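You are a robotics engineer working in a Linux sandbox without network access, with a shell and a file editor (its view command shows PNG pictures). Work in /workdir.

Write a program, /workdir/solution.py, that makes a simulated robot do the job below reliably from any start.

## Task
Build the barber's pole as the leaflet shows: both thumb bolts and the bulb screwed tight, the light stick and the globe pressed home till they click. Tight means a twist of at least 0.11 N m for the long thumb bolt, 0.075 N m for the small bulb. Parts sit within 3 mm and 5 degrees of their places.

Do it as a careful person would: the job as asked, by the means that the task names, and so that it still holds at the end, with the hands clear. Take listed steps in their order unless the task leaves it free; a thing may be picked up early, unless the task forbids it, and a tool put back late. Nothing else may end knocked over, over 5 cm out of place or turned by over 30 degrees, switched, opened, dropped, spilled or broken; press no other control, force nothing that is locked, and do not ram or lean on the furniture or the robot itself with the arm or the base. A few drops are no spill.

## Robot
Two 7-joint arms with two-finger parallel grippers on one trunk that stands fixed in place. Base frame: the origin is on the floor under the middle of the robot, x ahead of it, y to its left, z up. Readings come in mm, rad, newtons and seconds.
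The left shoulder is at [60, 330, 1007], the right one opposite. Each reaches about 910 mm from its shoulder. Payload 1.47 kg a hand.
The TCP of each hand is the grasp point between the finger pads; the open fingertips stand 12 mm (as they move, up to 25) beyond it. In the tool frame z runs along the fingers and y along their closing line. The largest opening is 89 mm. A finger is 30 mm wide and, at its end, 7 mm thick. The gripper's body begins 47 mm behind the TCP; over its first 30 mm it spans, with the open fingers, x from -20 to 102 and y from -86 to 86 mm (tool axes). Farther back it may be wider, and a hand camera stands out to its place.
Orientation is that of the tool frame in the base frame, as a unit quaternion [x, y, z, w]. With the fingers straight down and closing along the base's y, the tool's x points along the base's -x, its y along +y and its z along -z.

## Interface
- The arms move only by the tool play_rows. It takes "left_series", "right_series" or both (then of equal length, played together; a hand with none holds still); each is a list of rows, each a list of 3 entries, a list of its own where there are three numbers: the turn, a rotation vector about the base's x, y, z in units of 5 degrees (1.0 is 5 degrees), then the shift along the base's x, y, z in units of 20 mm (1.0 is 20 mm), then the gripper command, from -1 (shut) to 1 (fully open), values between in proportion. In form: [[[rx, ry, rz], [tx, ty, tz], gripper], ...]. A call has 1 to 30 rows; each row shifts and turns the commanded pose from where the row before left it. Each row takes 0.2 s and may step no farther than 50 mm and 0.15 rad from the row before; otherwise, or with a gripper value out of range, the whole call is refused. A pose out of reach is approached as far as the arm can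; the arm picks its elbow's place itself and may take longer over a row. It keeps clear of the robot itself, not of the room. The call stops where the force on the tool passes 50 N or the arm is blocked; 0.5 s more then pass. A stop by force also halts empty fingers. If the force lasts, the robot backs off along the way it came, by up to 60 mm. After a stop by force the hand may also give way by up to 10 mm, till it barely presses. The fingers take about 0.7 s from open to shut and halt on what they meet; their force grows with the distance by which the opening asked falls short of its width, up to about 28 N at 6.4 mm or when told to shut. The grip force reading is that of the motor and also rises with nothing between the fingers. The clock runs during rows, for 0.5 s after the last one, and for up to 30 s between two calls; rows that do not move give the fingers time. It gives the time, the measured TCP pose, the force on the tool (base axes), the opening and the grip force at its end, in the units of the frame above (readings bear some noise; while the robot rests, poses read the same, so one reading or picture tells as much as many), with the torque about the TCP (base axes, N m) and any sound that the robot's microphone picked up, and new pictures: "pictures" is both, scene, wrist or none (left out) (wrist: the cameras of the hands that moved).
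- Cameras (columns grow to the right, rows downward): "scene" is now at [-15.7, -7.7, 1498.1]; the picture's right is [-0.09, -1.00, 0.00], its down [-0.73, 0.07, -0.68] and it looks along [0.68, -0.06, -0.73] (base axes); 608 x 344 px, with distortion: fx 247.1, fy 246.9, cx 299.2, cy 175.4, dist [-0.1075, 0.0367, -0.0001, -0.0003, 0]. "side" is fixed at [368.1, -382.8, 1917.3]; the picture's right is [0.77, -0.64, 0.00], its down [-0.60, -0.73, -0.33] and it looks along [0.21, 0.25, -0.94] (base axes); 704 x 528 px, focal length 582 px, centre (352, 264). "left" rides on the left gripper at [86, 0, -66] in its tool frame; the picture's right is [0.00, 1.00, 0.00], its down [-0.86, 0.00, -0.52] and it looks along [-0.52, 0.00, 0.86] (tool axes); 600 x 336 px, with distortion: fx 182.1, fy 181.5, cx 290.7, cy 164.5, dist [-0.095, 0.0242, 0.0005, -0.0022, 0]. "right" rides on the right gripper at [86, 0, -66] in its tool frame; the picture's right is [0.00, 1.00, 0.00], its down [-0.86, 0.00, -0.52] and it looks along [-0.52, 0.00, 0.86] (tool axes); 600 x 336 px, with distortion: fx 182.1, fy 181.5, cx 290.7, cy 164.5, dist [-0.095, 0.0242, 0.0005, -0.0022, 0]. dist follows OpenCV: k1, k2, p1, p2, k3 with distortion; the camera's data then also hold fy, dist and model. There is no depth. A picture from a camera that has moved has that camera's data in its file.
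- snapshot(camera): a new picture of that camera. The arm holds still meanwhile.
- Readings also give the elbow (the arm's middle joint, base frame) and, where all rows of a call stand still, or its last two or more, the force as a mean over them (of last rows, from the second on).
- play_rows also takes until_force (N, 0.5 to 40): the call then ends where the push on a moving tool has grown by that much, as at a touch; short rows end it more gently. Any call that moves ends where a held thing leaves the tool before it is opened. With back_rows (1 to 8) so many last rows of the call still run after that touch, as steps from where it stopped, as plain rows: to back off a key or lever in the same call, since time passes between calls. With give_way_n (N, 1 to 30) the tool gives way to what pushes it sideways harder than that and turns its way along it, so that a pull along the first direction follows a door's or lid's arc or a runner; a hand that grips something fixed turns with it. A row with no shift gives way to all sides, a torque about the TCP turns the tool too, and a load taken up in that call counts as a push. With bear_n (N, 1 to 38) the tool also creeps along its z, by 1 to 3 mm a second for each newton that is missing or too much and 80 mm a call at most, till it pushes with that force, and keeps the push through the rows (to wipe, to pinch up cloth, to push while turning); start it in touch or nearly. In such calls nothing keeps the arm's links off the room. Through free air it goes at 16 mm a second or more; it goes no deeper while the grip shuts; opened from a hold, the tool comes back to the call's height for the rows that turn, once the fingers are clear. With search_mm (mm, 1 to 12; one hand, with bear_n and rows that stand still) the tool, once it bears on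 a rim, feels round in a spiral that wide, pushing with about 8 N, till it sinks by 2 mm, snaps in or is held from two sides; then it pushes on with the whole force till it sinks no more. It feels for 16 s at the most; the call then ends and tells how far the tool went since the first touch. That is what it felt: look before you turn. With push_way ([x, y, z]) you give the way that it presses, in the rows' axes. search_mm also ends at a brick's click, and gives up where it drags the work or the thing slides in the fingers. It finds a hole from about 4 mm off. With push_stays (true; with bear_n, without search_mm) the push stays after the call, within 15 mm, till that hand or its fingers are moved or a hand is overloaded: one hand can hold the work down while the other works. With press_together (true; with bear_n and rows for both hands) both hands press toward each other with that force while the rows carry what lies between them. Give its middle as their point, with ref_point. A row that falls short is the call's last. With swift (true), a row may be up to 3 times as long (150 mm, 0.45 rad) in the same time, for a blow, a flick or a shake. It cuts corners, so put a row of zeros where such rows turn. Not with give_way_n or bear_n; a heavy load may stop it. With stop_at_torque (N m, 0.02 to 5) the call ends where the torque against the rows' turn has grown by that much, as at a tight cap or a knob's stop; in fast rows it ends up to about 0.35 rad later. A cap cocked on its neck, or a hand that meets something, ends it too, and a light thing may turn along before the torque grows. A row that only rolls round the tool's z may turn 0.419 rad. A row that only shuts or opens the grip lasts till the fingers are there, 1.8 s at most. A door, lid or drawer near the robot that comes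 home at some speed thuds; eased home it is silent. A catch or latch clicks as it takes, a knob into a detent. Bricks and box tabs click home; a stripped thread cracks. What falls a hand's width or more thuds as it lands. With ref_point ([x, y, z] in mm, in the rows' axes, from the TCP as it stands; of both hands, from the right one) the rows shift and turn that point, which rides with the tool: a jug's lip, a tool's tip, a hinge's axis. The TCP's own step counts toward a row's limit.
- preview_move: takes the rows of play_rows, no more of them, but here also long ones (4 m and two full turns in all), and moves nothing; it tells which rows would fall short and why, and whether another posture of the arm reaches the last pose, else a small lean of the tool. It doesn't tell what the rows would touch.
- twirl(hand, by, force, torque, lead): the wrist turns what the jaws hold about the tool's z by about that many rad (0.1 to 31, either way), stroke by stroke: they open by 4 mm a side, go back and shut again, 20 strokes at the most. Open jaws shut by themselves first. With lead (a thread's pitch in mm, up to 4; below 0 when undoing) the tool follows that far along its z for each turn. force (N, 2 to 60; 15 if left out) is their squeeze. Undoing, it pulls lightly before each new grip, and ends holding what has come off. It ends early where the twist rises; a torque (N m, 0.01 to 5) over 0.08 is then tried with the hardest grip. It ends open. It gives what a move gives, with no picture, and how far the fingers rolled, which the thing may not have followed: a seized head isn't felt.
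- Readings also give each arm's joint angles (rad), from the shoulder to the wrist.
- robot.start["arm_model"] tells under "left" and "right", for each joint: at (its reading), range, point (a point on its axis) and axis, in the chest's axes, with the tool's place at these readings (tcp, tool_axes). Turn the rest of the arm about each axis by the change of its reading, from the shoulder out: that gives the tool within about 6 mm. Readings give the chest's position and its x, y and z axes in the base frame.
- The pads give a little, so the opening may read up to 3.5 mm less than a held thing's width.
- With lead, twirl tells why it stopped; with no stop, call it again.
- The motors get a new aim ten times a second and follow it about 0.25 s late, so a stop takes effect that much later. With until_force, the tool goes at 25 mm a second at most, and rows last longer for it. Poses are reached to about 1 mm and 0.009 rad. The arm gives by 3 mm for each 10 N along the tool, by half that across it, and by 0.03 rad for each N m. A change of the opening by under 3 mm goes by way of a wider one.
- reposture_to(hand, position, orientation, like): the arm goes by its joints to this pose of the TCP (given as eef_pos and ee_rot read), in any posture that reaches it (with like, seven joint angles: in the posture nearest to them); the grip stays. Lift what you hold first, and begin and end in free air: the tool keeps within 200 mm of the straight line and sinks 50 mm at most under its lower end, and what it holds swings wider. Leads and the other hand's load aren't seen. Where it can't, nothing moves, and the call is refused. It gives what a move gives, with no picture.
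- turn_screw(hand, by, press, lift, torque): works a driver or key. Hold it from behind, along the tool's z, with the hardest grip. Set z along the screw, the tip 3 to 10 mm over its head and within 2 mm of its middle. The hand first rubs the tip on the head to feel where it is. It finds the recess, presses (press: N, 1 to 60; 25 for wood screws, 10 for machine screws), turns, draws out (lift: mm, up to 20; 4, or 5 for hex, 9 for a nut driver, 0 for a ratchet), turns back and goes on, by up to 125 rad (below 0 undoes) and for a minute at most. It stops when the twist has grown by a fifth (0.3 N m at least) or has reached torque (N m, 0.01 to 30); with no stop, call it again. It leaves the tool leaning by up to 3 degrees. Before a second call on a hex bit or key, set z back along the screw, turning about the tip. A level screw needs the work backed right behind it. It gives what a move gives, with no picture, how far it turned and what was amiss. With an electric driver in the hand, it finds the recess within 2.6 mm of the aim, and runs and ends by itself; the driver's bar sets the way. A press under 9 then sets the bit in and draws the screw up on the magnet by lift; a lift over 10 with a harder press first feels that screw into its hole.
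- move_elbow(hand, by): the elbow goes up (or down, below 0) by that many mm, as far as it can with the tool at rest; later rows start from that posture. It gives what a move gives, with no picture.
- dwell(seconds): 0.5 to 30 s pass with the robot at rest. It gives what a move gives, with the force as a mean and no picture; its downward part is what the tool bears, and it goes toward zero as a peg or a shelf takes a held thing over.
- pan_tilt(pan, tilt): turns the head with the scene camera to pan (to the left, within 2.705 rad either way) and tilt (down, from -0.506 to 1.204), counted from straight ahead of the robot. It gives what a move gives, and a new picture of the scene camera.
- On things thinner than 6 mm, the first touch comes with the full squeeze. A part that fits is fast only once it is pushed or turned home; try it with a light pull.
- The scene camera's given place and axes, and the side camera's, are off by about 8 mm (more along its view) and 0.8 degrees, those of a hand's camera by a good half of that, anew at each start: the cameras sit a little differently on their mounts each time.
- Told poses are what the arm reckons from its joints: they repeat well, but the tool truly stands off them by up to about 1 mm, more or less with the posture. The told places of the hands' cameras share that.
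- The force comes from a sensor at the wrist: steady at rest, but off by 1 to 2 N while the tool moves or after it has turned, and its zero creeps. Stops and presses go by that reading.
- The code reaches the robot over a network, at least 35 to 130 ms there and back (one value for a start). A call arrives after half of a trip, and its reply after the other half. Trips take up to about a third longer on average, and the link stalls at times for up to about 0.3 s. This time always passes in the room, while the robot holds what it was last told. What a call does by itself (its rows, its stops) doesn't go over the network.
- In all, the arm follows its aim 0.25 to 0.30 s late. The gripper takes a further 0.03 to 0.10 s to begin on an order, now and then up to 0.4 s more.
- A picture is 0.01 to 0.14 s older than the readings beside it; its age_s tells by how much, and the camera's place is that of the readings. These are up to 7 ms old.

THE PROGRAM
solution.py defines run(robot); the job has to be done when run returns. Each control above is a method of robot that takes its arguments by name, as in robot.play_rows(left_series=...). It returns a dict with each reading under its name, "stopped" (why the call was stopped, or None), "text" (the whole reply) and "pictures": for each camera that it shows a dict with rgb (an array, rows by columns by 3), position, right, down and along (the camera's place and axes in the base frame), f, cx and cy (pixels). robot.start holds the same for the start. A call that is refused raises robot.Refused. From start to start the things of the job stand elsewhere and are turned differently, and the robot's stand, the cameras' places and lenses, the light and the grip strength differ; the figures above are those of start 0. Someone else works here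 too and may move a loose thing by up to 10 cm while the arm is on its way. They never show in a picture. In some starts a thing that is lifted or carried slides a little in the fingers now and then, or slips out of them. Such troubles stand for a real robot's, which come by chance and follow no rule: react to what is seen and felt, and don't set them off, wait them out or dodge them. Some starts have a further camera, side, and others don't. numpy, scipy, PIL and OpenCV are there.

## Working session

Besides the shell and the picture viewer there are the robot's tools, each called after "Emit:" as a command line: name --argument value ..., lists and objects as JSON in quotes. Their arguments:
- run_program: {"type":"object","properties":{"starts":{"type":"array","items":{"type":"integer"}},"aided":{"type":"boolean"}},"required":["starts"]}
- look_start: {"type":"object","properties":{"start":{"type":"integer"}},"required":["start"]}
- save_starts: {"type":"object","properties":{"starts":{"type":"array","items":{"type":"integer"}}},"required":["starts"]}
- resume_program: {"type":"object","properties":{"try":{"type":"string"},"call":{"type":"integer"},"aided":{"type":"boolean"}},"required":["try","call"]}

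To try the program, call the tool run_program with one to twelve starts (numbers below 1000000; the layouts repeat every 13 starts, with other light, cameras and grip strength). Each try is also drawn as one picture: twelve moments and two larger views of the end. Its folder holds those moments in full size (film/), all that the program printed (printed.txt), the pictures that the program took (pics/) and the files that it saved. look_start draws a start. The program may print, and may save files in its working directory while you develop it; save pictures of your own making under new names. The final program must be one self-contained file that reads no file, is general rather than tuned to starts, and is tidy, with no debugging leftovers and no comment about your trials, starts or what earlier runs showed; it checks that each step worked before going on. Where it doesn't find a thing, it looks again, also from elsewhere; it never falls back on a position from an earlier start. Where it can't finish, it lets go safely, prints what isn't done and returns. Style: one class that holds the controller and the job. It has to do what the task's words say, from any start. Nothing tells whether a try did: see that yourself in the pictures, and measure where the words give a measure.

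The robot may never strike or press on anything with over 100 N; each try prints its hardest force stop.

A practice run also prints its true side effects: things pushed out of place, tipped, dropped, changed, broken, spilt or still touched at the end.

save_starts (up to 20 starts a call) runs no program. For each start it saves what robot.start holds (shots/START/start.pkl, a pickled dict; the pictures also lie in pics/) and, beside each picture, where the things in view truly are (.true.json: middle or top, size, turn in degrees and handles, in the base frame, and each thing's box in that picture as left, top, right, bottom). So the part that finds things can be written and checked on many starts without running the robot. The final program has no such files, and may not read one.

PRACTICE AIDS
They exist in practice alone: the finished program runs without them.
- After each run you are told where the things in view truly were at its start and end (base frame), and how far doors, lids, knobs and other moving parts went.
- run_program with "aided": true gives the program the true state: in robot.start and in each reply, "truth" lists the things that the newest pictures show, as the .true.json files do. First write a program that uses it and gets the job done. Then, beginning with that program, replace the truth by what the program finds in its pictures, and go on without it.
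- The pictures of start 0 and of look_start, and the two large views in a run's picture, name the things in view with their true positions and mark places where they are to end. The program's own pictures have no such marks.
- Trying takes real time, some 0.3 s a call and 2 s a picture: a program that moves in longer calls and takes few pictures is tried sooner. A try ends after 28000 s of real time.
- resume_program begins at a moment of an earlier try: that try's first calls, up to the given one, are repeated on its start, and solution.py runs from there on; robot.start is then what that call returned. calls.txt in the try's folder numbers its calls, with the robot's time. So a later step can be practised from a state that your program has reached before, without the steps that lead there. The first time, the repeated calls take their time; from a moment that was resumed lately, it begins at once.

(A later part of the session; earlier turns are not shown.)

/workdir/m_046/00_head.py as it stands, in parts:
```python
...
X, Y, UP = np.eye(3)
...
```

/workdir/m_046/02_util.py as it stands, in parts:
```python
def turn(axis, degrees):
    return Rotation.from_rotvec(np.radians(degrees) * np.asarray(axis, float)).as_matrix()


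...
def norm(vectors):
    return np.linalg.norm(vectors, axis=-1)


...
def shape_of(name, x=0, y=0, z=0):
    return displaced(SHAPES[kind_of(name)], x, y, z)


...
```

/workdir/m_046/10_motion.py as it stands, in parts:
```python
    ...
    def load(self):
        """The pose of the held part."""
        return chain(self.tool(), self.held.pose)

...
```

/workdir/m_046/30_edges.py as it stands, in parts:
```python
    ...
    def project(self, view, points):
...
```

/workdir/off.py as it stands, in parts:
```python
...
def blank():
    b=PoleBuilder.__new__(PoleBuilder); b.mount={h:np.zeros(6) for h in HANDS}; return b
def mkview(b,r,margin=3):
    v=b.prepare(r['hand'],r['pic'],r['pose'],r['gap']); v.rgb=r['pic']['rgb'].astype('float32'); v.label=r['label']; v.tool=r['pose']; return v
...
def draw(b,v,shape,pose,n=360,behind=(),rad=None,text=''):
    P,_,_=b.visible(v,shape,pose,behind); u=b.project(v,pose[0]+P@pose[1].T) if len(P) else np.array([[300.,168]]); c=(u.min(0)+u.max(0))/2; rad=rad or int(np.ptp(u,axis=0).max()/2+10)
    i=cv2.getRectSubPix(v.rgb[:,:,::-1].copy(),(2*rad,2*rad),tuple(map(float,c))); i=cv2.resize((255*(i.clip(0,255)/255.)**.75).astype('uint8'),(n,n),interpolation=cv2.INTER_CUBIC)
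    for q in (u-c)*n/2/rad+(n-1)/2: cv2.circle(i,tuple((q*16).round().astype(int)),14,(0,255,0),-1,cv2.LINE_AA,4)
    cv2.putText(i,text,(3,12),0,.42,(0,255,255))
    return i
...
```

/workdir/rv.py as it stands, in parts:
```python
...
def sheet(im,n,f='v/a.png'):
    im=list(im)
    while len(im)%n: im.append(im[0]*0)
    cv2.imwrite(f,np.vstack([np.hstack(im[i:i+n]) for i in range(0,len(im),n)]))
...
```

View /workdir/v/a.png

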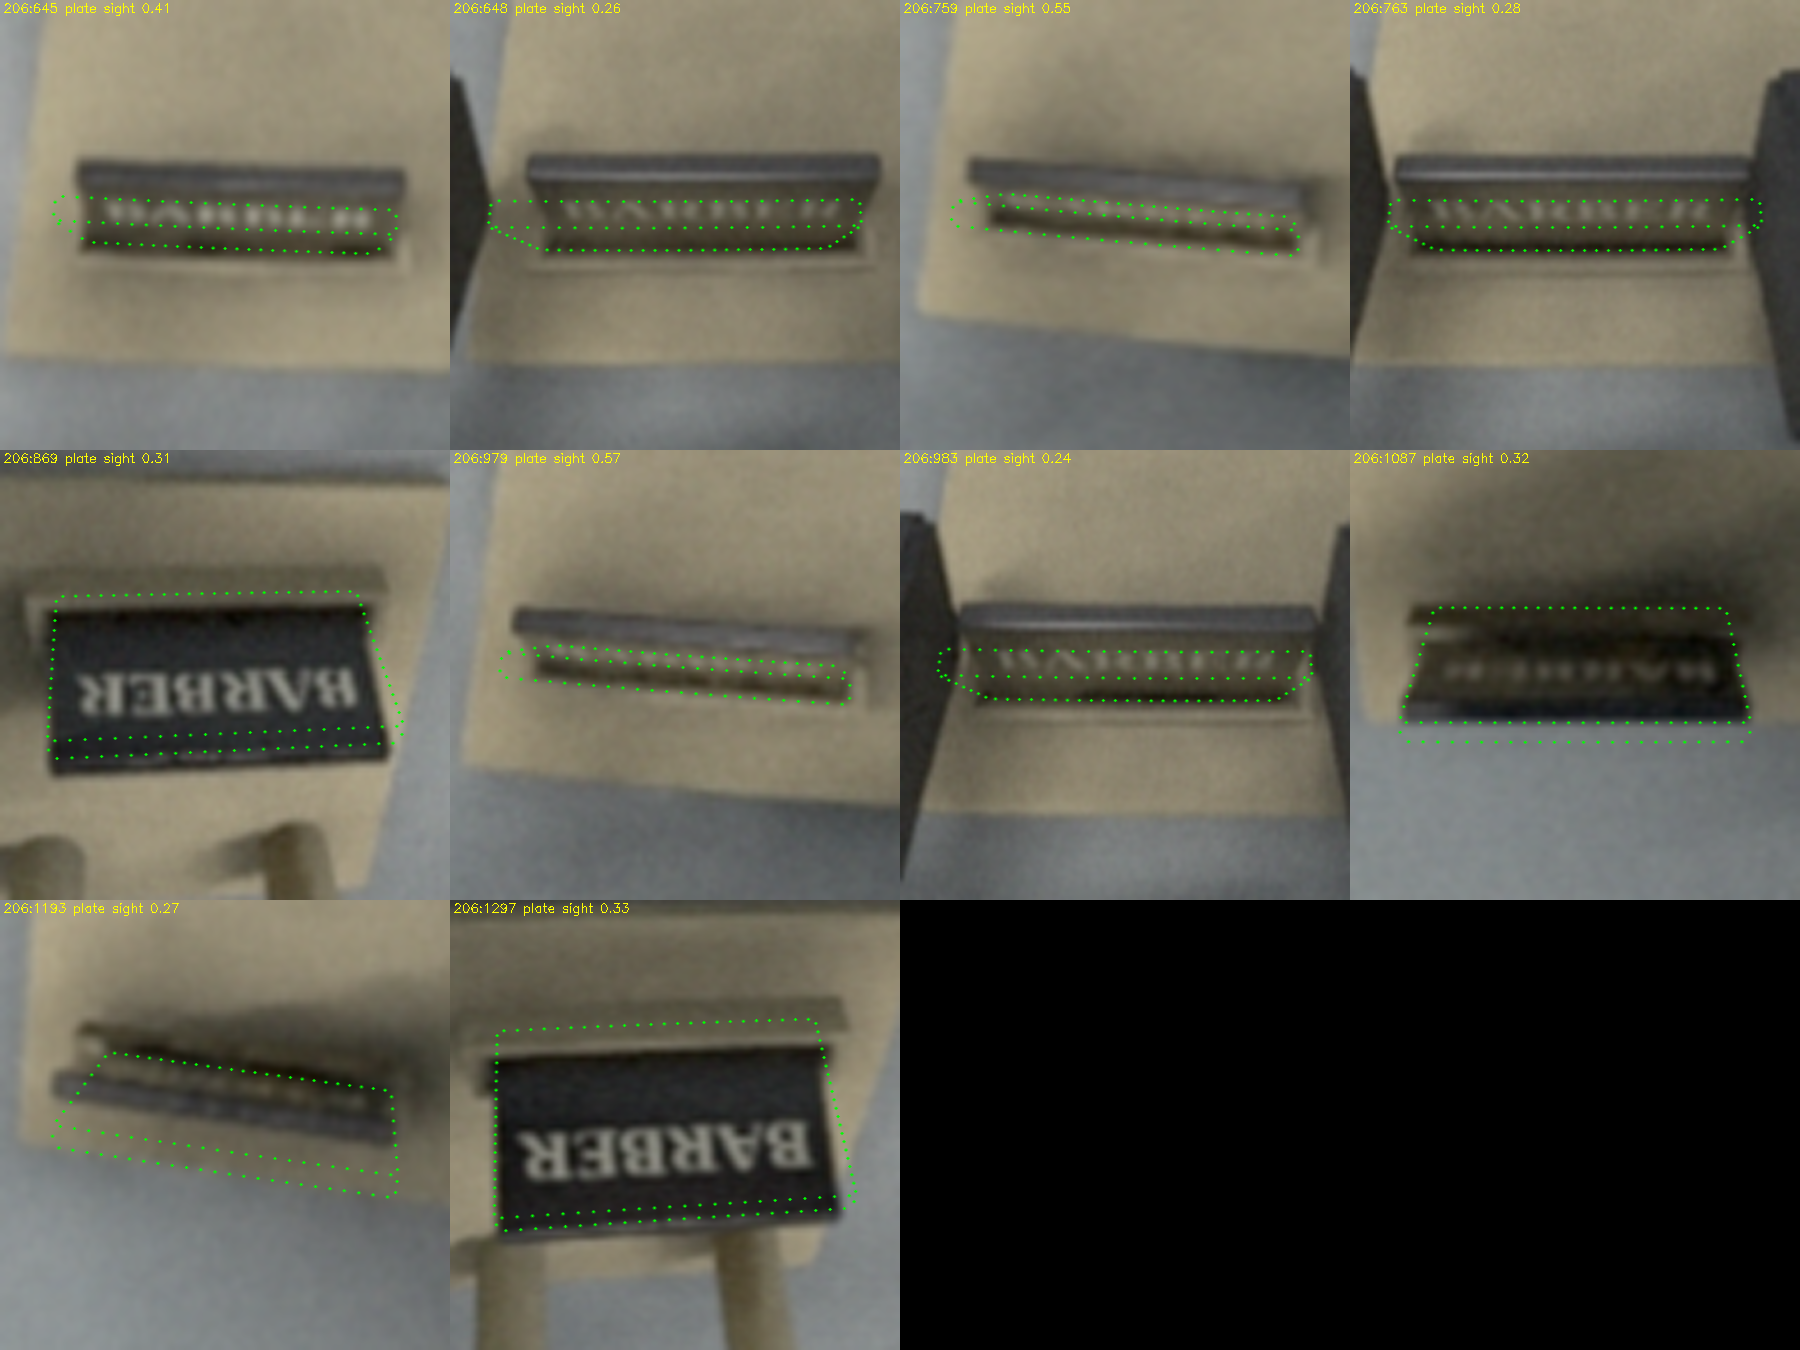

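```bash
cd /workdir && cat m/30_edges.py | sed -n '/def search/,$p' | head -75; cat > t44.py <<'E'
from off import *
im=[]
for d,rec in load('046_start206'):
    for r in rec:
        if int(r['label'].split()[0])>646: break
        b=blank(); b.mount[r['hand']]=r['mount']; v=mkview(b,r)
        pose=(np.array([575,-191,749.]),turn(UP,-21))
        u=b.project(v,pose[0][None])[0]
        if 20<u[0]<580 and 20<u[1]<300 and norm(r['pose'][0]-pose[0])<380: im.append(draw(b,v,shape_of('plate'),pose,225,text=r['label']))
sheet(im[-40:],8)
E
python t44.py; grep "PLAN\|HEARD" runs/046_start206/log.txt | head -22 | cut -c1-110
```

```text
    def search(self, views, shape, pose, *grids, behind=(), inertia=0.004):
        """Try one grid of steps after the other. Gives the best pose and how well its edges match (1 at best)."""
        for steps in grids:
            place, axes = pose
            turns = (axes @ Rotation.from_rotvec(steps[:, 3:], degrees=True).as_matrix()).transpose(0, 2, 1)
            scores, weight = np.zeros(len(steps)), 0.05
            for view in views:
                points, ways, share = self.visible(view, shape, pose, behind)
                if share:
                    spots = (place + steps[:, :3] @ axes.T)[:, None] + points @ turns
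                    pixels, normals = self.trace(view, spots, ways @ turns)
                    scores += share * (sample(view.grain, pixels) * doubled(normals)).sum(2).mean(1)
                    weight += share
            best = (scores / weight - inertia * norm(steps * (1, 1, 1, 3, 3, 0))).argmax()
            pose = shifted(pose, steps[best])
        return pose, scores[best] / weight

    def edge_marks(self, view, shape, pose, behind=()):
        """For each point of the outline: the nearest edge in the picture, its normal and a weight."""
        points, ways, share = self.visible(view, shape, pose, behind)
        if not share:
            return points, np.zeros((0, 2)), np.zeros((0, 2)), np.zeros(0)
        pixels, normals = self.trace(view, pose[0] + points @ pose[1].T, ways @ pose[1].T)
        across = np.arange(-2.5, 2.6, 0.125)
        path = pixels[:, None] + across[:, None] * normals[:, None]
        slope = norm(sum(side / 2 * sample(view.image, path + side * normals[:, None], cv2.INTER_CUBIC) for side in (-1, 1)))
        slope = cv2.GaussianBlur(slope, (13, 1), 2.5)
        crest = np.zeros(slope.shape, bool)
        crest[:, 2:-2] = (slope[:, 2:-2] >= slope[:, 1:-3]) & (slope[:, 2:-2] >= slope[:, 3:-1])
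        best = (crest * slope * np.exp(-0.5 * across ** 2)).argmax(1)
        strength = (crest * slope)[np.arange(len(best)), best]
        return points, pixels + across[best, None] * normals, normals, strength ** 2 / (strength ** 2 + 0.025 ** 2)

    def misses(self, view, marks, pose):
        """Weighted pixel errors of edge marks, with far ones damped."""
        points, pixels, normals, weights = marks
        miss = ((self.project(view, pose[0] + points @ pose[1].T) - pixels) * normals).sum(1)
        return weights * np.sign(miss) * np.sqrt(np.log1p((miss / 0.5) ** 2))

    def refine(self, views, shape, pose, doubt, behind=()):
        """Fit the pose to the edges; doubt gives its six uncertainties."""
        def errors(step, marks):
            return np.concatenate([step] + [self.misses(v, m, shifted(pose, step * doubt)) for v, m in zip(views, marks)])

        step = np.zeros(6)
        for _ in range(3):
            marks = [self.edge_marks(view, shape, shifted(pose, step * doubt), behind) for view in views]
            step = least_squares(errors, step, args=(marks,), max_nfev=8).x
        return shifted(pose, step * doubt)

    def measure(self, view, name, pose, grids, doubt, behind=(), **options):
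        """A part's pose and score after a search and a fit; turns are about its top, which is seen best."""
        top = height_of(name) * np.eye(6)[2]
        shape, behind = shape_of(name, z=-top[2]), displaced(behind, 0, 0, -top[2])
        pose, score = self.search([view], shape, shifted(pose, top), *grids, behind=behind, **options)
        return shifted(self.refine([view], shape, pose, doubt, behind), -top), score

    def fit_mount(self, hand, views, base, height_doubt):
        """Find how the hand's camera really sits, and where the base is, from several views of the base."""
        shape, doubt = SHAPES['base'], np.array([4, 4, 6, 0.5, 0.5, 0.5])
        marks = []
        for view in views:
            pose, _ = self.search([view], shape, base, grid(x=(18, 1.5), y=(18, 1.5), z=(12, 6)),
                                  grid(x=(2, 1), y=(2, 1), z=(6, 3), c=(4, 2)))
            marks.append(self.edge_marks(view, shape, self.refine([view], shape, pose, (3, 3, 3, 1, 1, 2))))

        def posed(values):
            return shifted(base, np.r_[values[6:9] * (1, 1, height_doubt / 10), 0, 0, values[9]])

        def errors(values):
            self.mount[hand] = values[:6] * doubt
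            return np.concatenate([values[:6], values[8:9]] + [self.misses(v, m, posed(values)) for v, m in zip(views, marks)])

        values = least_squares(errors, np.zeros(10)).x
        errors(values)
[103 165] PLAN ring left  lean 30 take -10 put -20 0.7s None cant 0 w33
[130 218] PLAN stick right  lean 30 take -0 put 30 0.3s None cant 0 w14
[151 255]   HEARD snap
[158 264] PLAN drum left  lean 30 take -10 put -30 0.4s None cant 0 w38
[229 379] PLAN drum right  lean 50 take 26 put 30 0.5s None cant 0 w38
[272 455] PLAN bush left  lean 30 take -0 put -30 1.4s None cant 0 w38
[300 504] PLAN tube left  lean 30 take 40 put -30 1.0s None cant 0 w50
[327 554] PLAN collar left  lean 60 take -20 put -30 0.4s None cant 0 w59
[354 607] PLAN pillar 1 right  lean 30 take -0 put 0 1.9s None cant 0 w14
[388 659] PLAN pillar 2 right  lean 20 take 20 put 90 1.2s None cant 0 w14
[415 702] PLAN crown left  lean 30 take -10 put -40 0.5s None cant 0 w23
[440 744] PLAN bolt 1 right  lean 30 take 10 put 40 0.7s None cant 0 w20
[469 796] PLAN bolt 2 right  lean 30 take 10 put 30 1.4s None cant 0 w20
[564 984] PLAN bulb right  lean 30 take 10 put 30 0.6s None cant 0 w23
[614 1078] PLAN globe right  lean 30 take 30 put 40 0.3s None cant 0 w56
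[633 1118]   HEARD snap
[640 1126] PLAN plate right  lean 60 take -20 put 0 0.0s None cant 0 w50
[749 1315] PLAN plate right  lean 60 take -12 put 0 0.1s None cant -7 w50
[864 1510] PLAN plate right  lean 20 take 19 put -0 0.5s [563.3 113.5 743.2] cant 9 w50
[969 1708] PLAN plate right  lean 60 take -13 put 0 0.1s None cant -6 w50
[1082 1915] PLAN plate right  lean 10 take -37 put 0 0.6s [561.5  63.9 743.2] cant 0 w50
[1188 2103] PLAN plate right  lean 30 take 4 put 0 0.3s [563.6 113.8 743.2] cant -9 w50
```

View /workdir/v/a.png

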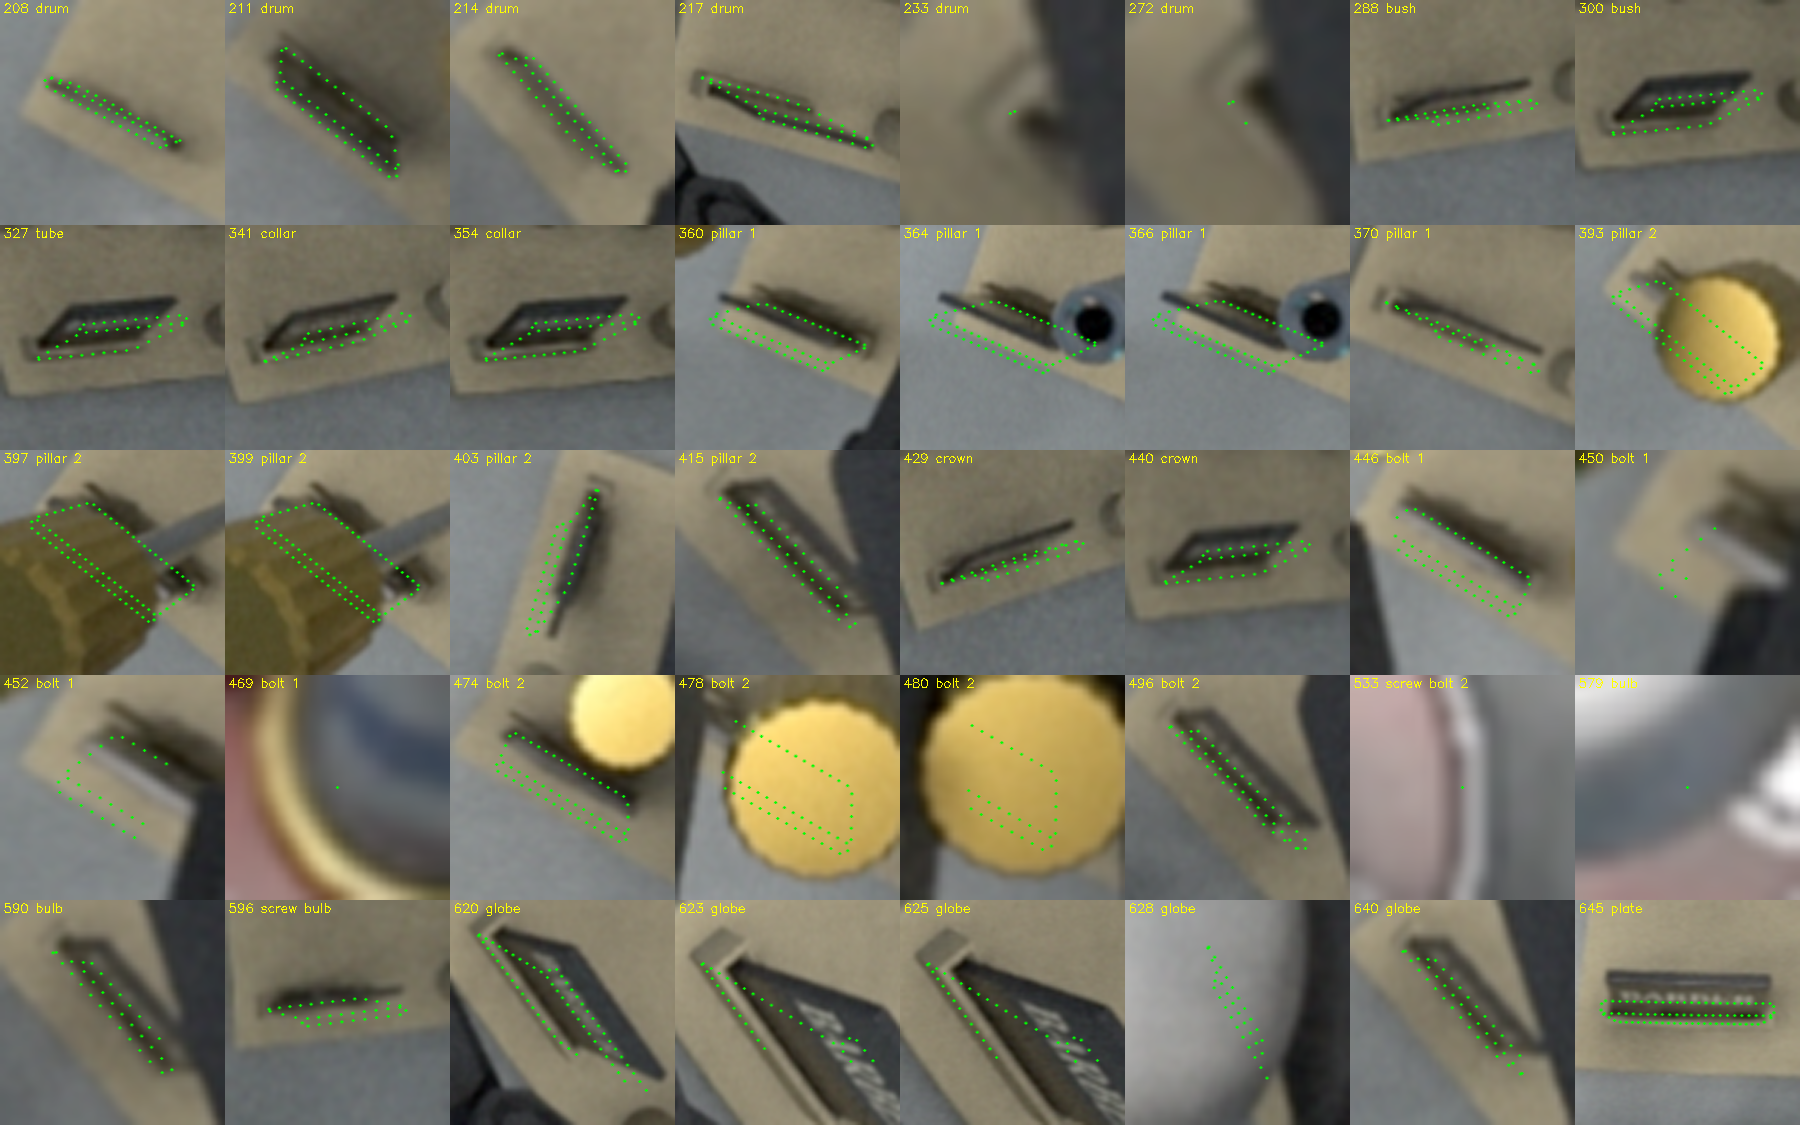

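```bash
cd /workdir && cat m/50_job.py
```

```text
    def settle(self, views, name, guess):
        """How a part rests that is somewhere about this pose: on a level, or else propped up. Gives its pose and score."""
        middle, long = height_of(name) / 2 * np.eye(6)[2], height_of(name) > 100
        shape, (centre, axes) = shape_of(name, z=-middle[2]), shifted(guess, middle)

        def fit(pose, *grids):
            pose, score = self.search(views, shape, pose, *grids, inertia=0.0005)
            foot = shifted(pose, -middle)
            sunk = pose[0][2] < self.table + resting(shape, pose[1])[0] - 4
            taken = any(norm(foot[0] - other[0]) < 10 for other in self.things.values())
            likely = self.tint(views, name, foot) * (1 if self.right_way_round(views, name, foot) else 0.75)
            return pose, 0 if sunk or taken else score * likely

        def slide(pose, *grids):
            return fit(pose, *(flat_steps(turn(UP, -heading(pose[1][:, 2])) @ pose[1], steps) for steps in grids))

        def merit(found):
            # A lying bulb matches the plain outline of a standing one nearly as well as its own.
            return found[1] * (0.7 if name == 'bulb' and upright(found[0]) else 1)

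        if long and not upright(guess):
            attitudes, wide = [axes, turn(UP, 180) @ axes], grid(x=(30, 3), y=(6, 1.5), c=(6, 1.5))
        else:
            attitudes = [axes for _, axes in self.standing(name, 0)[::4] + self.lying(name, 24) * (not long)]
            wide = grid(x=(14, 2), y=(14, 2), c=(8, 8))
        levels = {round(top) for x, y, top, radius in [(*centre[:2], self.table, 0), *self.obstacles()]
                  if top < self.table + 38 and norm(centre[:2] - (x, y)) < radius + 15}
        found = [slide((centre, axes), wide)] + [slide((np.r_[centre[:2], level + resting(shape, axes)[0]], axes), wide)
                                                 for axes, level in product(attitudes, levels)]
        near = grid(x=(2, 1), y=(2, 1), c=(1, 0.5) if long else (6, 2))
        found = [slide(pose, near, 0.4 * near) for pose, _ in sorted(found, key=merit)[-3:]]
        leaning = grid(x=(24, 2), y=(4, 1), b=(24, 2)), grid(y=(3, 1), z=(10, 1), a=(5, 1) if long else (24, 3))
        propped = [fit(pose, *(size * steps for size in (1, 0.4, 0.15) for steps in leaning)) for pose, _ in found]
        found += [(pose, score - 0.06) for pose, score in propped if not upright(pose)]
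        pose, score = max(found, key=merit)
        return shifted(pose, -middle), score * min(1, 0.45 * len(views))

    def examine(self, name, guess):
        """Look closely where a part may be. Gives its pose and score."""
        centre = guess[0] + height_of(name) / 2 * guess[1][:, 2]
        hand = self.nearest_hand(centre)
        over = np.r_[centre[:2], max(self.table + 240, self.headroom(centre, centre) + 150)]
        back = np.interp(self.distance(hand, centre), (230, 430, 570), (-220, 0, 70))
        views = []
        for x, y in ((back / 2, -100), (back + 35, 0), (back / 2, 100), (back - 65, 0)):
            eyes = [over - turn(UP, self.bearing(hand, over)) @ (x + nearer, y, 0) for nearer in (0, 55, 110, 165)]
            views += next(filter(None, (self.look_from(eye, hand, y / 3) for eye in eyes)), [])
        pose, score = self.settle(views, name, guess)
        self.note('examine', name, score, pose)
        return pose, score

    def whereabouts(self, name, height, ahead):
        """Where a missing part may be: wherever the table looks changed."""
        chart = self.survey(height, ahead)
        score, rack = self.scan(chart, 'rack', self.standing('rack', heading(self.things['rack'][1][:, 0])))[0]
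        if score > 0.2 and norm(rack[0] - self.things['rack'][0]) > 5:
            self.map_rack(rack)
            if name in RACKED:
                yield self.things.pop(name)
        stances = [(level, axes) for level in (0, 9) for _, axes in self.standing(name, 0)]
        found = self.scan(chart, name, stances + self.lying(name, 3 if height_of(name) > 100 else 10), self.first_chart)
        yield from (pose for score, pose in found[:4] if score > 0.08)
        yield self.scan(chart, name, self.standing(name, 0))[0][1]

    def relocate(self, name, last):
        """Find a part that was moved or has fallen; last is where it may still be, if anywhere."""
        self.things.pop(name, None)
        best = self.examine(name, last) if last else (None, 0)
        for height, ahead in ((360, 0), (420, 50), (340, -40)):
            guesses = self.whereabouts(name, height, ahead)
            while best[1] < FOUND_SCORE.get(name, 0.38) and (guess := next(guesses, None)):
                best = max(best, self.examine(name, guess), key=lambda found: found[1])
            if best[1] > 0.26:
                self.things[name] = best[0]
                return
        raise RuntimeError(f'the {name} is not to be seen')

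    # ---------------------------------------------------------------- choosing a grasp

    @staticmethod
    def grasp(name, yaw, lean, depth, hold):
        """The tool's pose in the part's own axes, with the part's axis this far from the fingertips."""
        step, axes = STEPS[name], tool_axes(yaw, lean)
        overhang = depth * abs(axes[2, 2]) + 15 * abs(axes[2, 0]) + 1
        return max(hold, step.low + overhang) * UP - (fingertip(step.width) - depth) * axes[:, 2], axes

    def seat(self, name, height=None):
        """The part's pose on the pole, or over that with its foot at this height on the base."""
        x, y, z = STEPS[name].seat
        return self.by_base(x, y, height or z), self.things['base'][1]

    @staticmethod
    def lookout(name, over):
        """From the tool's pose over the mouth: a pose further back, from which the camera sees the mouth."""
        way = over[1][:, 2] * (1, 1, 0)
        return moved(over, 22 * UP - (45 + STEPS[name].opening / 4) * way / norm(way))

    def hangs_free(self, name, grasp):
        """Whether the part keeps clear of the pole between the lookout and the mouth."""
        mouth = self.seat(name, STEPS[name].mouth)
        over, pole = chain(mouth, grasp), np.array(posts(self.pole(), self.things['base']))
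        way = np.linspace(mouth[0], mouth[0] + self.lookout(name, over)[0] - over[0], 8)
        tall = pole[pole[:, 2] > mouth[0][2] + 15]
        return (norm(way[:, None, :2] - tall[:, :2]) - tall[:, 3]).min(initial=99) > shape_of(name)[0][5] + 7

    def rate(self, hand, obstacles, gap, part, grasp, *more):
        """What it costs to bring the hand to a part in this pose, or None where there is no room for it."""
        pose = chain(part, grasp)
        askew = abs(wrap(heading(pose[1][:, 2]) - self.bearing(hand, pose[0]))) * norm(pose[1][:2, 2])
        room = min(self.clearance(each, gap, obstacles) for each in (pose, *more)) if askew < 50 else 0
        if room < 0.5:
            return None
        lifted = raised(pose, self.cruise_height()) if upright(part) else moved(pose, 90 * UP)
        cost = ((askew / 20) ** 2 + np.interp(room, (0, 3, 14), (13, 4, 0)) + 30 * abs(pose[1][2, 1])
                + np.interp(self.wrist_room(hand, pose), (0, 270, 330), (27.6, 0.6, 0)))
        return SimpleNamespace(cost=cost, grasp=grasp, reached=cache(lambda: self.reaches(hand, pose, lifted, *more)))

    def takes(self, name, part, anyhow=False):
        """The ways to take a part from this pose so that it can be fitted, or else anyhow; the best first."""
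        step, obstacles, standing = STEPS[name], self.obstacles(but=name), upright(part)
        parts, holds = [part], {step.hold: step.width}
        if standing:
            leans = range(-20, 70, 5) if anyhow else (60, 65) if name in FROM_THE_SIDE else range(10, 70, 5)
        else:
            leans = range(-160, 170, 10) if anyhow else range(60 if name in FROM_THE_SIDE else 10, 95, 5)
            if kind_of(name) in REVERSIBLE and not anyhow:
                parts.append(chain(part, (height_of(name) * UP, turn(X, 180))))
            if anyhow:
                holds |= {hold: 2 * shape_of(name)[0][5] for hold in range(30, step.hold - 20, 25)}
        hands = [hand for hand in HANDS if self.mount[hand].any() and self.distance(hand, part[0]) < 1000]
        found = []
        for part, lean, yaw in product(parts, leans, sides_of(name)):
            _, cant, rise = (part[1] @ tool_axes(yaw, lean))[2]
            for hand, (hold, width) in product(hands, holds.items()) if abs(cant) < 0.52 and rise < -0.35 else []:
                for depth in (17,) if standing and not anyhow else (17, 13, 10, 7, 5, 3, 1.5, 0):
                    grasp = self.grasp(name, yaw, lean, depth, hold)
                    if take := self.rate(hand, obstacles, step.opening + width - step.width, part, grasp):
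                        vars(take).update(hand=hand, part=part, yaw=yaw, width=width, manner=(lean, depth, hold))
                        take.cost += self.distance(hand, part[0]) / 200 + 30 / (depth + 2)
                        take.cost += 0 if anyhow and not standing else abs(lean - step.lean) / 8
                        take.cost += (3 if standing else 7) * sum(alike(chain(part, grasp), pose) for pose in self.tried)
                        found.append(take)
                        break
        return sorted(found, key=lambda take: take.cost)

    def puts(self, name, spot, obstacles, hand, manner):
        """The ways to bring a part that is held in this manner to a spot on the table, or else to its seat."""
        step, found = STEPS[name], {}
        for yaw in sides_of(name) if not spot or upright(spot) else [180 * (manner[0] < 0)]:
            grasp = self.grasp(name, yaw, *manner)
            if spot:
                found[yaw] = self.rate(hand, obstacles, step.width + 4, spot, grasp)
            elif self.hangs_free(name, grasp):
                found[yaw] = self.rate(hand, obstacles, step.width + 4, self.seat(name, step.seat[2] + step.fall), grasp,
                                       self.lookout(name, chain(self.seat(name, step.mouth), grasp)))
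        return sorted(((yaw, put) for yaw, put in found.items() if put), key=lambda item: item[1].cost)

    def best_way(self, name, takes, spot=None):
        """The best way to bring a part by one of these takes to a spot on the table or to its seat, if there is one."""
        puts, plan, least = cache(partial(self.puts, name, spot, self.obstacles(but=name))), None, np.inf
        for take in takes:
            cost = take.cost + max(self.distance(take.hand, pose[0]) for pose in (take.part, spot or self.seat(name))) / 200
            for yaw, put in puts(take.hand, take.manner) if cost < least and take.reached() else []:
                if cost + put.cost < least and (name != 'crown' or (take.yaw - yaw) % 180 == 0) and put.reached():
                    least = cost + put.cost
                    plan = SimpleNamespace(name=name, cost=least, hand=take.hand, part=take.part, width=take.width,
                                           take=take.grasp, put=put.grasp, spot=spot)
        return plan

    def free_spots(self, name, pose):
        """Poses just over the open table for a part that stands or lies as in this pose, the most open and near first."""
        tilt = 0 if pose[1][2, 2] > 0.7 else min(tilts_of(name), default=0)
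        others, spots = self.obstacles(but=name), []
        for x, y, yaw in product(range(-140, 1, 35), range(-350, 351, 50), (0, -130, 130) if tilt else [0]):
            height, axes = resting(shape_of(name), self.things['base'][1] @ turn(UP, yaw) @ turn(Y, tilt))
            middle = self.by_base(x, y, height + 3)
            spot = middle - height_of(name) / 2 * axes[:, 2] * (1, 1, 0), axes
            own = np.array(posts(shape_of(name), spot))
            room = (cdist(own[:, :2], others[:, :2]) - own[:, 3:] - others[:, 3]).min()
            if room > 20 and self.in_base_axes(own[:, :2])[:, 0].min() > -TABLE_BEFORE_BASE:
                reach = self.distance(self.nearest_hand(middle), middle)
                overhang = 0 if tilt else max(0, height_of(name) - TABLE_BEFORE_BASE - x)
                spots.append((max(reach, 560) + norm(middle - pose[0]) / 4 + 1.5 * overhang - 2 * min(room, 90), spot))
        return [spot for _, spot in sorted(spots, key=lambda item: item[0])]

    def detour(self, name):
        """The best way to set a part down where it can be taken better, if there is one."""
        def ways():
            takes = self.takes(name, self.things[name], anyhow=True)
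            for spot in self.free_spots(name, self.things[name])[:80] if takes else []:
                there = self.best_way(name, takes, spot)
                if onward := there and self.best_way(name, self.takes(name, spot)):
                    there.cost += onward.cost
                    yield there

        return min(islice(ways(), 5), key=lambda way: way.cost, default=None)

    def any_way(self, name):
        """The way straight to the seat, or a detour where there is none or where that is easier for a fallen part."""
        way = self.best_way(name, self.takes(name, self.things[name]))
        if way and (upright(way.part) or way.cost < 35):
            return way
        return min(filter(None, (way, self.detour(name))), key=lambda way: way.cost + 5 * bool(way.spot), default=None)

    def neighbours(self, name):
        """The loose parts around the place where the fingers take this one."""
        hold = self.things[name][0] + STEPS[name].hold * self.things[name][1][:, 2]
        loose = [other for other in STEPS if other != name and other in self.things and not self.racked(other)]
        return [other for other in loose if norm((self.things[other][0] - hold)[:2]) < 150]

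    def plan(self, name):
        """The next move for a part: to its seat or to a better spot, or first that of a neighbour that hems it in."""
        plan = self.any_way(name)
        for other in self.neighbours(name) if self.tried or not plan else []:
            pose = self.things.pop(other)
            freed = self.any_way(name)
            self.things[other] = pose
            if freed and (not plan or freed.cost < plan.cost - 4) and (clearing := self.detour(other)):
                plan = clearing
                break
        if not plan:
            raise RuntimeError(f'there is no way to take the {name}')
        self.things[plan.name] = plan.part
        return plan

    # ---------------------------------------------------------------- taking a part

    def racked(self, name):
        return name in RACKED and norm(relative(self.things['rack'], self.things[name])[0] - RACKED[name]) < 8

    def sight(self, view, name, reach, limit=1):
        """Measure a part where it rests, within reach of where it is thought to be. Gives its pose and score."""
        pose = self.things[name]
        swing = min(3, 200 / height_of(name))
        turns = name == 'crown' or not upright(pose)
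        grids = [flat_steps(pose[1], grid(x=shift, y=shift, c=(swing * turns, pitch))) * limit
< truncated lines 239-377 >
...ce(hand, seat) > 600 else (25,)
        views = (view for rise, yaw, lean in product((0, 50), (0, -35, 35), leans) for view in self.look_from(
            eye + turn(UP, self.bearing(hand, seat) + yaw) @ (-2.6 * lean, 0, rise), hand, yaw, lean=lean))
        view = next(views, None) or self.look()
        self.sight_pole(view, shape_of(name, *STEPS[name].seat))
        return view

    def aim(self, name, touched):
        """The tool's pose that holds the part's foot just at its mouth, from a picture of both."""
        step = STEPS[name]
        view = self.check_hold(touched)
        behind = shape_of(name, *relative(self.things['base'], self.load())[0])[:2]
        self.sight_pole(view, behind)
        reach = 50 if name == 'crown' else 5
        mouth = [solid for solid in self.pole()
                 if abs(solid[4] - step.mouth) < 11 and norm(np.subtract(solid[1:3], step.seat[:2])) < reach]
        frame = self.refine([view], mouth, self.things['base'], (0.6, 0.6, 0, 0, 0, name == 'crown'), self.pole() + behind)
        self.note('mouth', 'base', 0, frame, mouth, self.pole() + behind)
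        target = chain(frame, (np.r_[step.seat[:2], step.mouth], np.eye(3)))
        axes = self.load()[1]
        swing = np.degrees(np.cross(axes[:, 2], UP))
        if name in TURNED:
            swing[2] = wrap(heading(target[1][:, 0]) - heading(axes[:, 0]), 180)
        axes = turn(swing, 1) @ self.tool()[1]
        return target[0] - axes @ self.held.pose[0], axes

    def low_way(self, goal, bow):
        """Stations (x, y, z, yaw) that take the held part just over what is in the way, this far beside the straight line."""
        (place, axes), name = self.tool(), self.held.name
        share, radius = np.linspace(0, 1, 40), radius_of(name)
        yaws = share * (wrap(self.bearing(self.hand, goal[0]) - self.bearing(self.hand, place))
                        + self.wrist_roll(self.hand, goal) - self.wrist_roll(self.hand, self.tool()))
        aside = bow * turn(UP, heading(goal[0] - place)) @ Y
        places = np.linspace(place, goal[0], 40) + np.outer(np.interp(share, (0, 0.2, 0.8, 1), (0, 1, 1, 0)), aside)
        balls = np.vstack([gripper_balls(STEPS[name].width), np.r_[self.held.pose[0] + (radius - 14) * axes[2], radius]])
        obstacles = self.obstacles()
        floors = np.array([self.floor((spot, turn(UP, yaw) @ axes), balls, obstacles) for spot, yaw in zip(places, yaws)])
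        floors = floors.clip(place[2] - self.foot_height() + min(height_of(name) / 4, 30))
        floors[-1] = max(floors[-1], goal[0][2])
        places[:, 2] = (floors - 2 * (norm(places[:, None, :2] - places[:, :2]) - 10).clip(0)).max(1)
        return np.vstack([np.r_[place, 0], np.c_[places, yaws]])

    def risk(self, way):
        """What a way risks should the part slip: the longer, the higher and the nearer to the table's edge, the more."""
        near_edge = (60 - TABLE_BEFORE_BASE - self.in_base_axes(way[:, :2])[:, 0]).clip(0)
        reach = norm(way[:, :2] - self.arms[self.hand].shoulder[:2])
        awkward = abs(reach - reach.clip(min(*reach[[0, -1]], 520), max(*reach[[0, -1]], 700)))
        return norm(np.diff(way[:, :3], axis=0)) @ (20 + (way[:, 2] - way[0, 2]).clip(0) + 2 * near_edge + 2 * awkward)[1:]

    def carry(self, goal):
        """Bring the held part to this pose of the tool: low and gently, unless it has to be turned upright."""
        if upright(self.load()):
            way = min((self.low_way(goal, bow) for bow in range(-120, 121, 40)), key=self.risk)
            length = np.r_[0, norm(np.diff(way, axis=0) * (1, 1, 1, 2)).cumsum()]
            marks = np.linspace(0, length[-1], int(length[-1] / 12) + 2)
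            rows = [self.row(step[:3], step[3] * UP) for step in np.diff([np.interp(marks, length, axis) for axis in way.T]).T]
            if not all(self.play(rows[first:first + 30]) for first in range(0, len(rows), 30)):
                raise LookupError('the way is not free')
        else:
            high = self.headroom(self.tool()[0], goal[0]) + norm(self.held.pose[0]) + 80
            self.shift(60 * UP, pace=12)
            self.move(self.aloft(self.tool(), high))
            self.hover(goal, high)
        self.approach(goal)

    def foot_height(self):
        return self.load()[0][2] - self.things['base'][0][2]

    def lower(self, depth, force=3, **options):
        """Lower the held part till it touches. Gives how far it went."""
        before = self.foot_height()
        while self.shift(-min(depth - (before - self.foot_height()), 110) * UP, pace=4, until_force=force, **options):
            if before - self.foot_height() > depth - 2:
                break
        return before - self.foot_height()

    def clicked(self):
        return 'snap' in self.sounds or 'click' in self.sounds

    def feel_in(self, name, over):
        """Bring the part down from over its mouth; where it catches, try a little to each side."""
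        step = STEPS[name]
        home = step.seat[2] + step.fall
        beyond = 0 if step.fall else 6
        spread, force = ((1.6, 0.7, 0), 6) if name == 'plate' else (1, 3)
        self.move(moved(over, 20 * UP), until_force=5)
        for height in (14, 9, 4):
            if not self.shift((over[0] + height * UP - self.tool()[0]) * (0.5, 0.5, 1), until_force=3):
                break
        else:
            self.lower(self.foot_height() - home + beyond)
        if self.foot_height() > step.mouth + 5:
            return False
        for _ in range(5):
            if step.fall and home + step.slack < self.foot_height() < step.mouth - 5:
                self.lower(self.foot_height() - home, 4, give_way_n=1)
            place, caught = self.tool()[0], self.foot_height()
            if self.clicked() or caught < home + step.slack:
                return bool(self.clicked() or step.fall or self.now['stopped'])
            nearly, walls = caught < home + 5, []
            spots = [(1.1, angle) for angle in (0, 180, 60, 240, 120, 300)]
            for radius, angle in spots + [(2.2, angle) for angle in range(0, 360, 36) if not nearly] + [(0, 0)]:
                aside = turn(UP, heading(over[1][:, 2])) @ (radius * turn(UP, angle) @ X * spread)
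                self.shift(2.5 * UP)
                self.shift((place + aside - self.tool()[0]) * (1, 1, 0))
                walls.append(-aside @ self.now[f'{self.hand}_force'])
                self.lower(self.foot_height() - home + beyond, force)
                if self.clicked() or self.foot_height() < caught - 2:
                    break
            else:
                self.note('walls', name, np.mean(walls), self.load())
                return nearly or (np.mean(walls) > 2 and not step.fall)
        return False

    def press_home(self):
        """Press harder and harder till the part clicks."""
        for force in (6, 10, 15, 20, 26):
            if not self.clicked():
                self.shift(-12 * UP, pace=1, until_force=force)
        return self.clicked()

    def let_go(self):
        width, self.held = self.held.width, None
        self.grip(width + 4)
        self.shift(45 * UP, pace=8)

    def inspect(self, name, felt):
        """See from the side that a part has come to rest on its seat; a rougher match will do if that was felt too."""
        view = self.view_pole(name, self.hand)
        behind = displaced(self.pole(), *np.negative(STEPS[name].seat))
        grids = [grid(y=(2, 0.5), z=(20, 0.5)) + (0, 0, 18, 0, 0, 0)]
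        pose, score = self.measure(view, name, self.seat(name), grids, (0.3, 0.3, 2, 0.3, 0.3, 0), behind)
        self.note('seat', name, score, pose, None, behind)
        proud = pose[0][2] - self.seat(name)[0][2]
        return pose, score > SEATED_SCORE.get(name, 0.36) - 0.04 * felt and proud < 4.5 + 2.5 * felt

    def put(self, name, plan):
        """Bring the held part to its seat and let it go."""
        self.carry(self.lookout(name, chain(self.seat(name, STEPS[name].mouth), plan.put)))
        for attempt in range(3):
            over = self.aim(name, attempt > 0)
            if self.feel_in(name, over) and (name not in CLICKING or self.press_home()):
                return self.let_go()
            over = raised(over, self.tool()[0][2])
            self.rise(over[0][2] + 22, pace=8)
            self.approach(self.lookout(name, over))
        raise LookupError(f'the {name} does not go into its place')

    def way_out(self):
        """A pose of the tool that sets the held part on the open table, if there is one."""
        name, (place, axes) = self.held.name, self.load()
        grasp = relative(self.load(), self.tool())
        for spot, _ in self.free_spots(name, self.load()) if upright(self.load()) else []:
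            pose = spot, turn(UP, self.bearing(self.hand, spot) - self.bearing(self.hand, place)) @ axes
            end = self.rate(self.hand, self.obstacles(), STEPS[name].opening, pose, grasp)
            if end and end.cost < 8 and end.reached():
                return chain(pose, grasp)
        return None

    def set_down(self, pose=None):
        """Set down what is held: with the tool in this pose, or on the open table, or where it came from."""
        if self.held:
            pose = pose or self.way_out() or chain(self.held.stand, relative(self.load(), self.tool()))
            with suppress(LookupError):
                self.carry(moved(pose, 70 * UP))
                self.lower(max(78, self.tool()[0][2] - self.table - 35))
                self.things[self.held.name] = self.load()
                self.let_go()

    def fit(self, name):
        """Take one part to its place on the pole, also where it gets moved or dropped on the way."""
        self.tried = []
        for _ in range(10):
            plan, felt, self.sounds = self.plan(name), False, ''
            self.tried.append(chain(plan.part, plan.take))
            if not plan.spot and not upright(plan.part):
                # Held from the side, the part may hide the pole later.
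                self.view_pole(name, plan.hand)
            try:
                self.take(plan.name, plan)
                if plan.spot:
                    self.set_down(chain(plan.spot, plan.put))
                else:
                    self.put(name, plan)
                    felt = True
            except LookupError as trouble:
                print(trouble)
            self.set_down()
            if self.held:
                break
            last = self.things.get(plan.name)
            if not plan.spot and norm((self.tool()[0] - self.seat(name)[0])[:2]) < 35:
                last, seated = self.inspect(name, felt)
                if seated and (name not in CLICKING or self.clicked()):
                    self.things.pop(name, None)
                    self.fitted[name] = STEPS[name].seat
                    return
            self.relocate(plan.name, last)
        raise RuntimeError(f'the {name} could not be fitted')

    # ---------------------------------------------------------------- screwing

    def roll(self, degrees, gap):
        """Set the fingers, then turn about the tool's own axis; clockwise from above is positive."""
        self.jaws[self.hand] = gap
        count = int(abs(degrees) // 23) + 1
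        self.play([self.row()] + [self.row(swing=self.tool()[1][:, 2] * degrees / count)] * count)

    def twist(self, axis):
        """The torque against a clockwise turn about the upright line through axis."""
        lever = np.cross(self.tool()[0] - axis, self.now[f'{self.hand}_force']) / 1000
        return self.now[f'{self.hand}_torque'][2] + lever[2]

    def screw(self, name):
        """Spin the part down with a light grip that slips at the end, then tighten it with a hard one."""
        thread, width = THREADS[name], STEPS[name].width
        tips = self.fitted[name][2] + thread.tips
        hand = self.nearest_hand(self.seat(name)[0])

        def station(axis, lean):
            axes = tool_axes(self.bearing(hand, axis), lean)
            return axis + 6 * UP - (fingertip(width) - 6) * axes[:, 2], axes

        axis = self.seat(name, tips)[0]
        lean = next((lean for lean in range(20) if self.reaches(hand, moved(station(axis, lean), 12 * UP))), 20)
        above = moved(station(axis, 30), 55 * UP)
        self.travel(hand, above)
        self.grip(width + 26)
        self.move(above)
        view = self.look()
        self.sight_pole(view)
        head = shape_of(name, *self.fitted[name])[1:]
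        frame, score = self.search([view], head, self.things['base'], grid(x=(3, 0.5), y=(3, 0.5)))
        self.note('head', 'base', score, frame, head)
        axis = chain(frame, (np.r_[self.fitted[name][:2], tips], UP))[0]
        self.grip(width + 10)
        self.move(moved(station(axis, lean), 20 * UP))
        self.move(station(axis, lean), pace=8)
        for degrees in (-90, -47):
            self.jaws[hand] = width - 2.5
            self.play([self.row()] * 4, give_way_n=1)
            self.roll(degrees, width + 8)
        strokes = int(thread.turns * 360 / 274) + 1
        for _ in range(5):
            for stroke in range(strokes):
                self.roll(274, width - 3)
                self.roll(-274 if stroke < strokes - 1 else -155, width + 8)
            slack = self.twist(axis)
            self.grip(0)
            turned = 0
            while turned < 24 and self.twist(axis) - slack < thread.tight + 0.05:
                self.shift((0, 0, 0), -2 * UP)
                turned += 2
            if self.twist(axis) - slack > thread.tight + 0.025:
                break
            self.roll(-119 - turned, width + 8)
            strokes = 1
        else:
            self.grip(width + 8)
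            raise RuntimeError(f'the {name} does not come tight')
        self.grip(width + 8)
        self.shift(20 * UP, pace=8)
        self.move(above)
        self.fitted[name] = np.subtract(self.fitted[name], thread.sink * UP)
        self.tightened.append(name)

    # ---------------------------------------------------------------- the job

    def build(self):
        self.find_everything()
        for name in STEPS:
            self.fit(name)
            if name in THREADS and name != 'bolt 1':
                for part in THREADS:
                    if part in self.fitted and part not in self.tightened:
                        self.screw(part)

    def run(self):
        try:
            self.build()
        except (RuntimeError, LookupError, self.robot.Refused) as trouble:
            steps = [f'fit the {name}' for name in STEPS if name not in self.fitted]
            steps += [f'tighten the {name}' for name in THREADS if name not in self.tightened]
            print(f'Stopped: {trouble}. Not done:', ', '.join(steps))
            self.set_down()
            if self.held:
                with suppress(LookupError):
                    self.lower(300)
                    self.let_go()
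        self.park()

    def note(self, *a): pass


def run(robot):
    PoleBuilder(robot).run()
```

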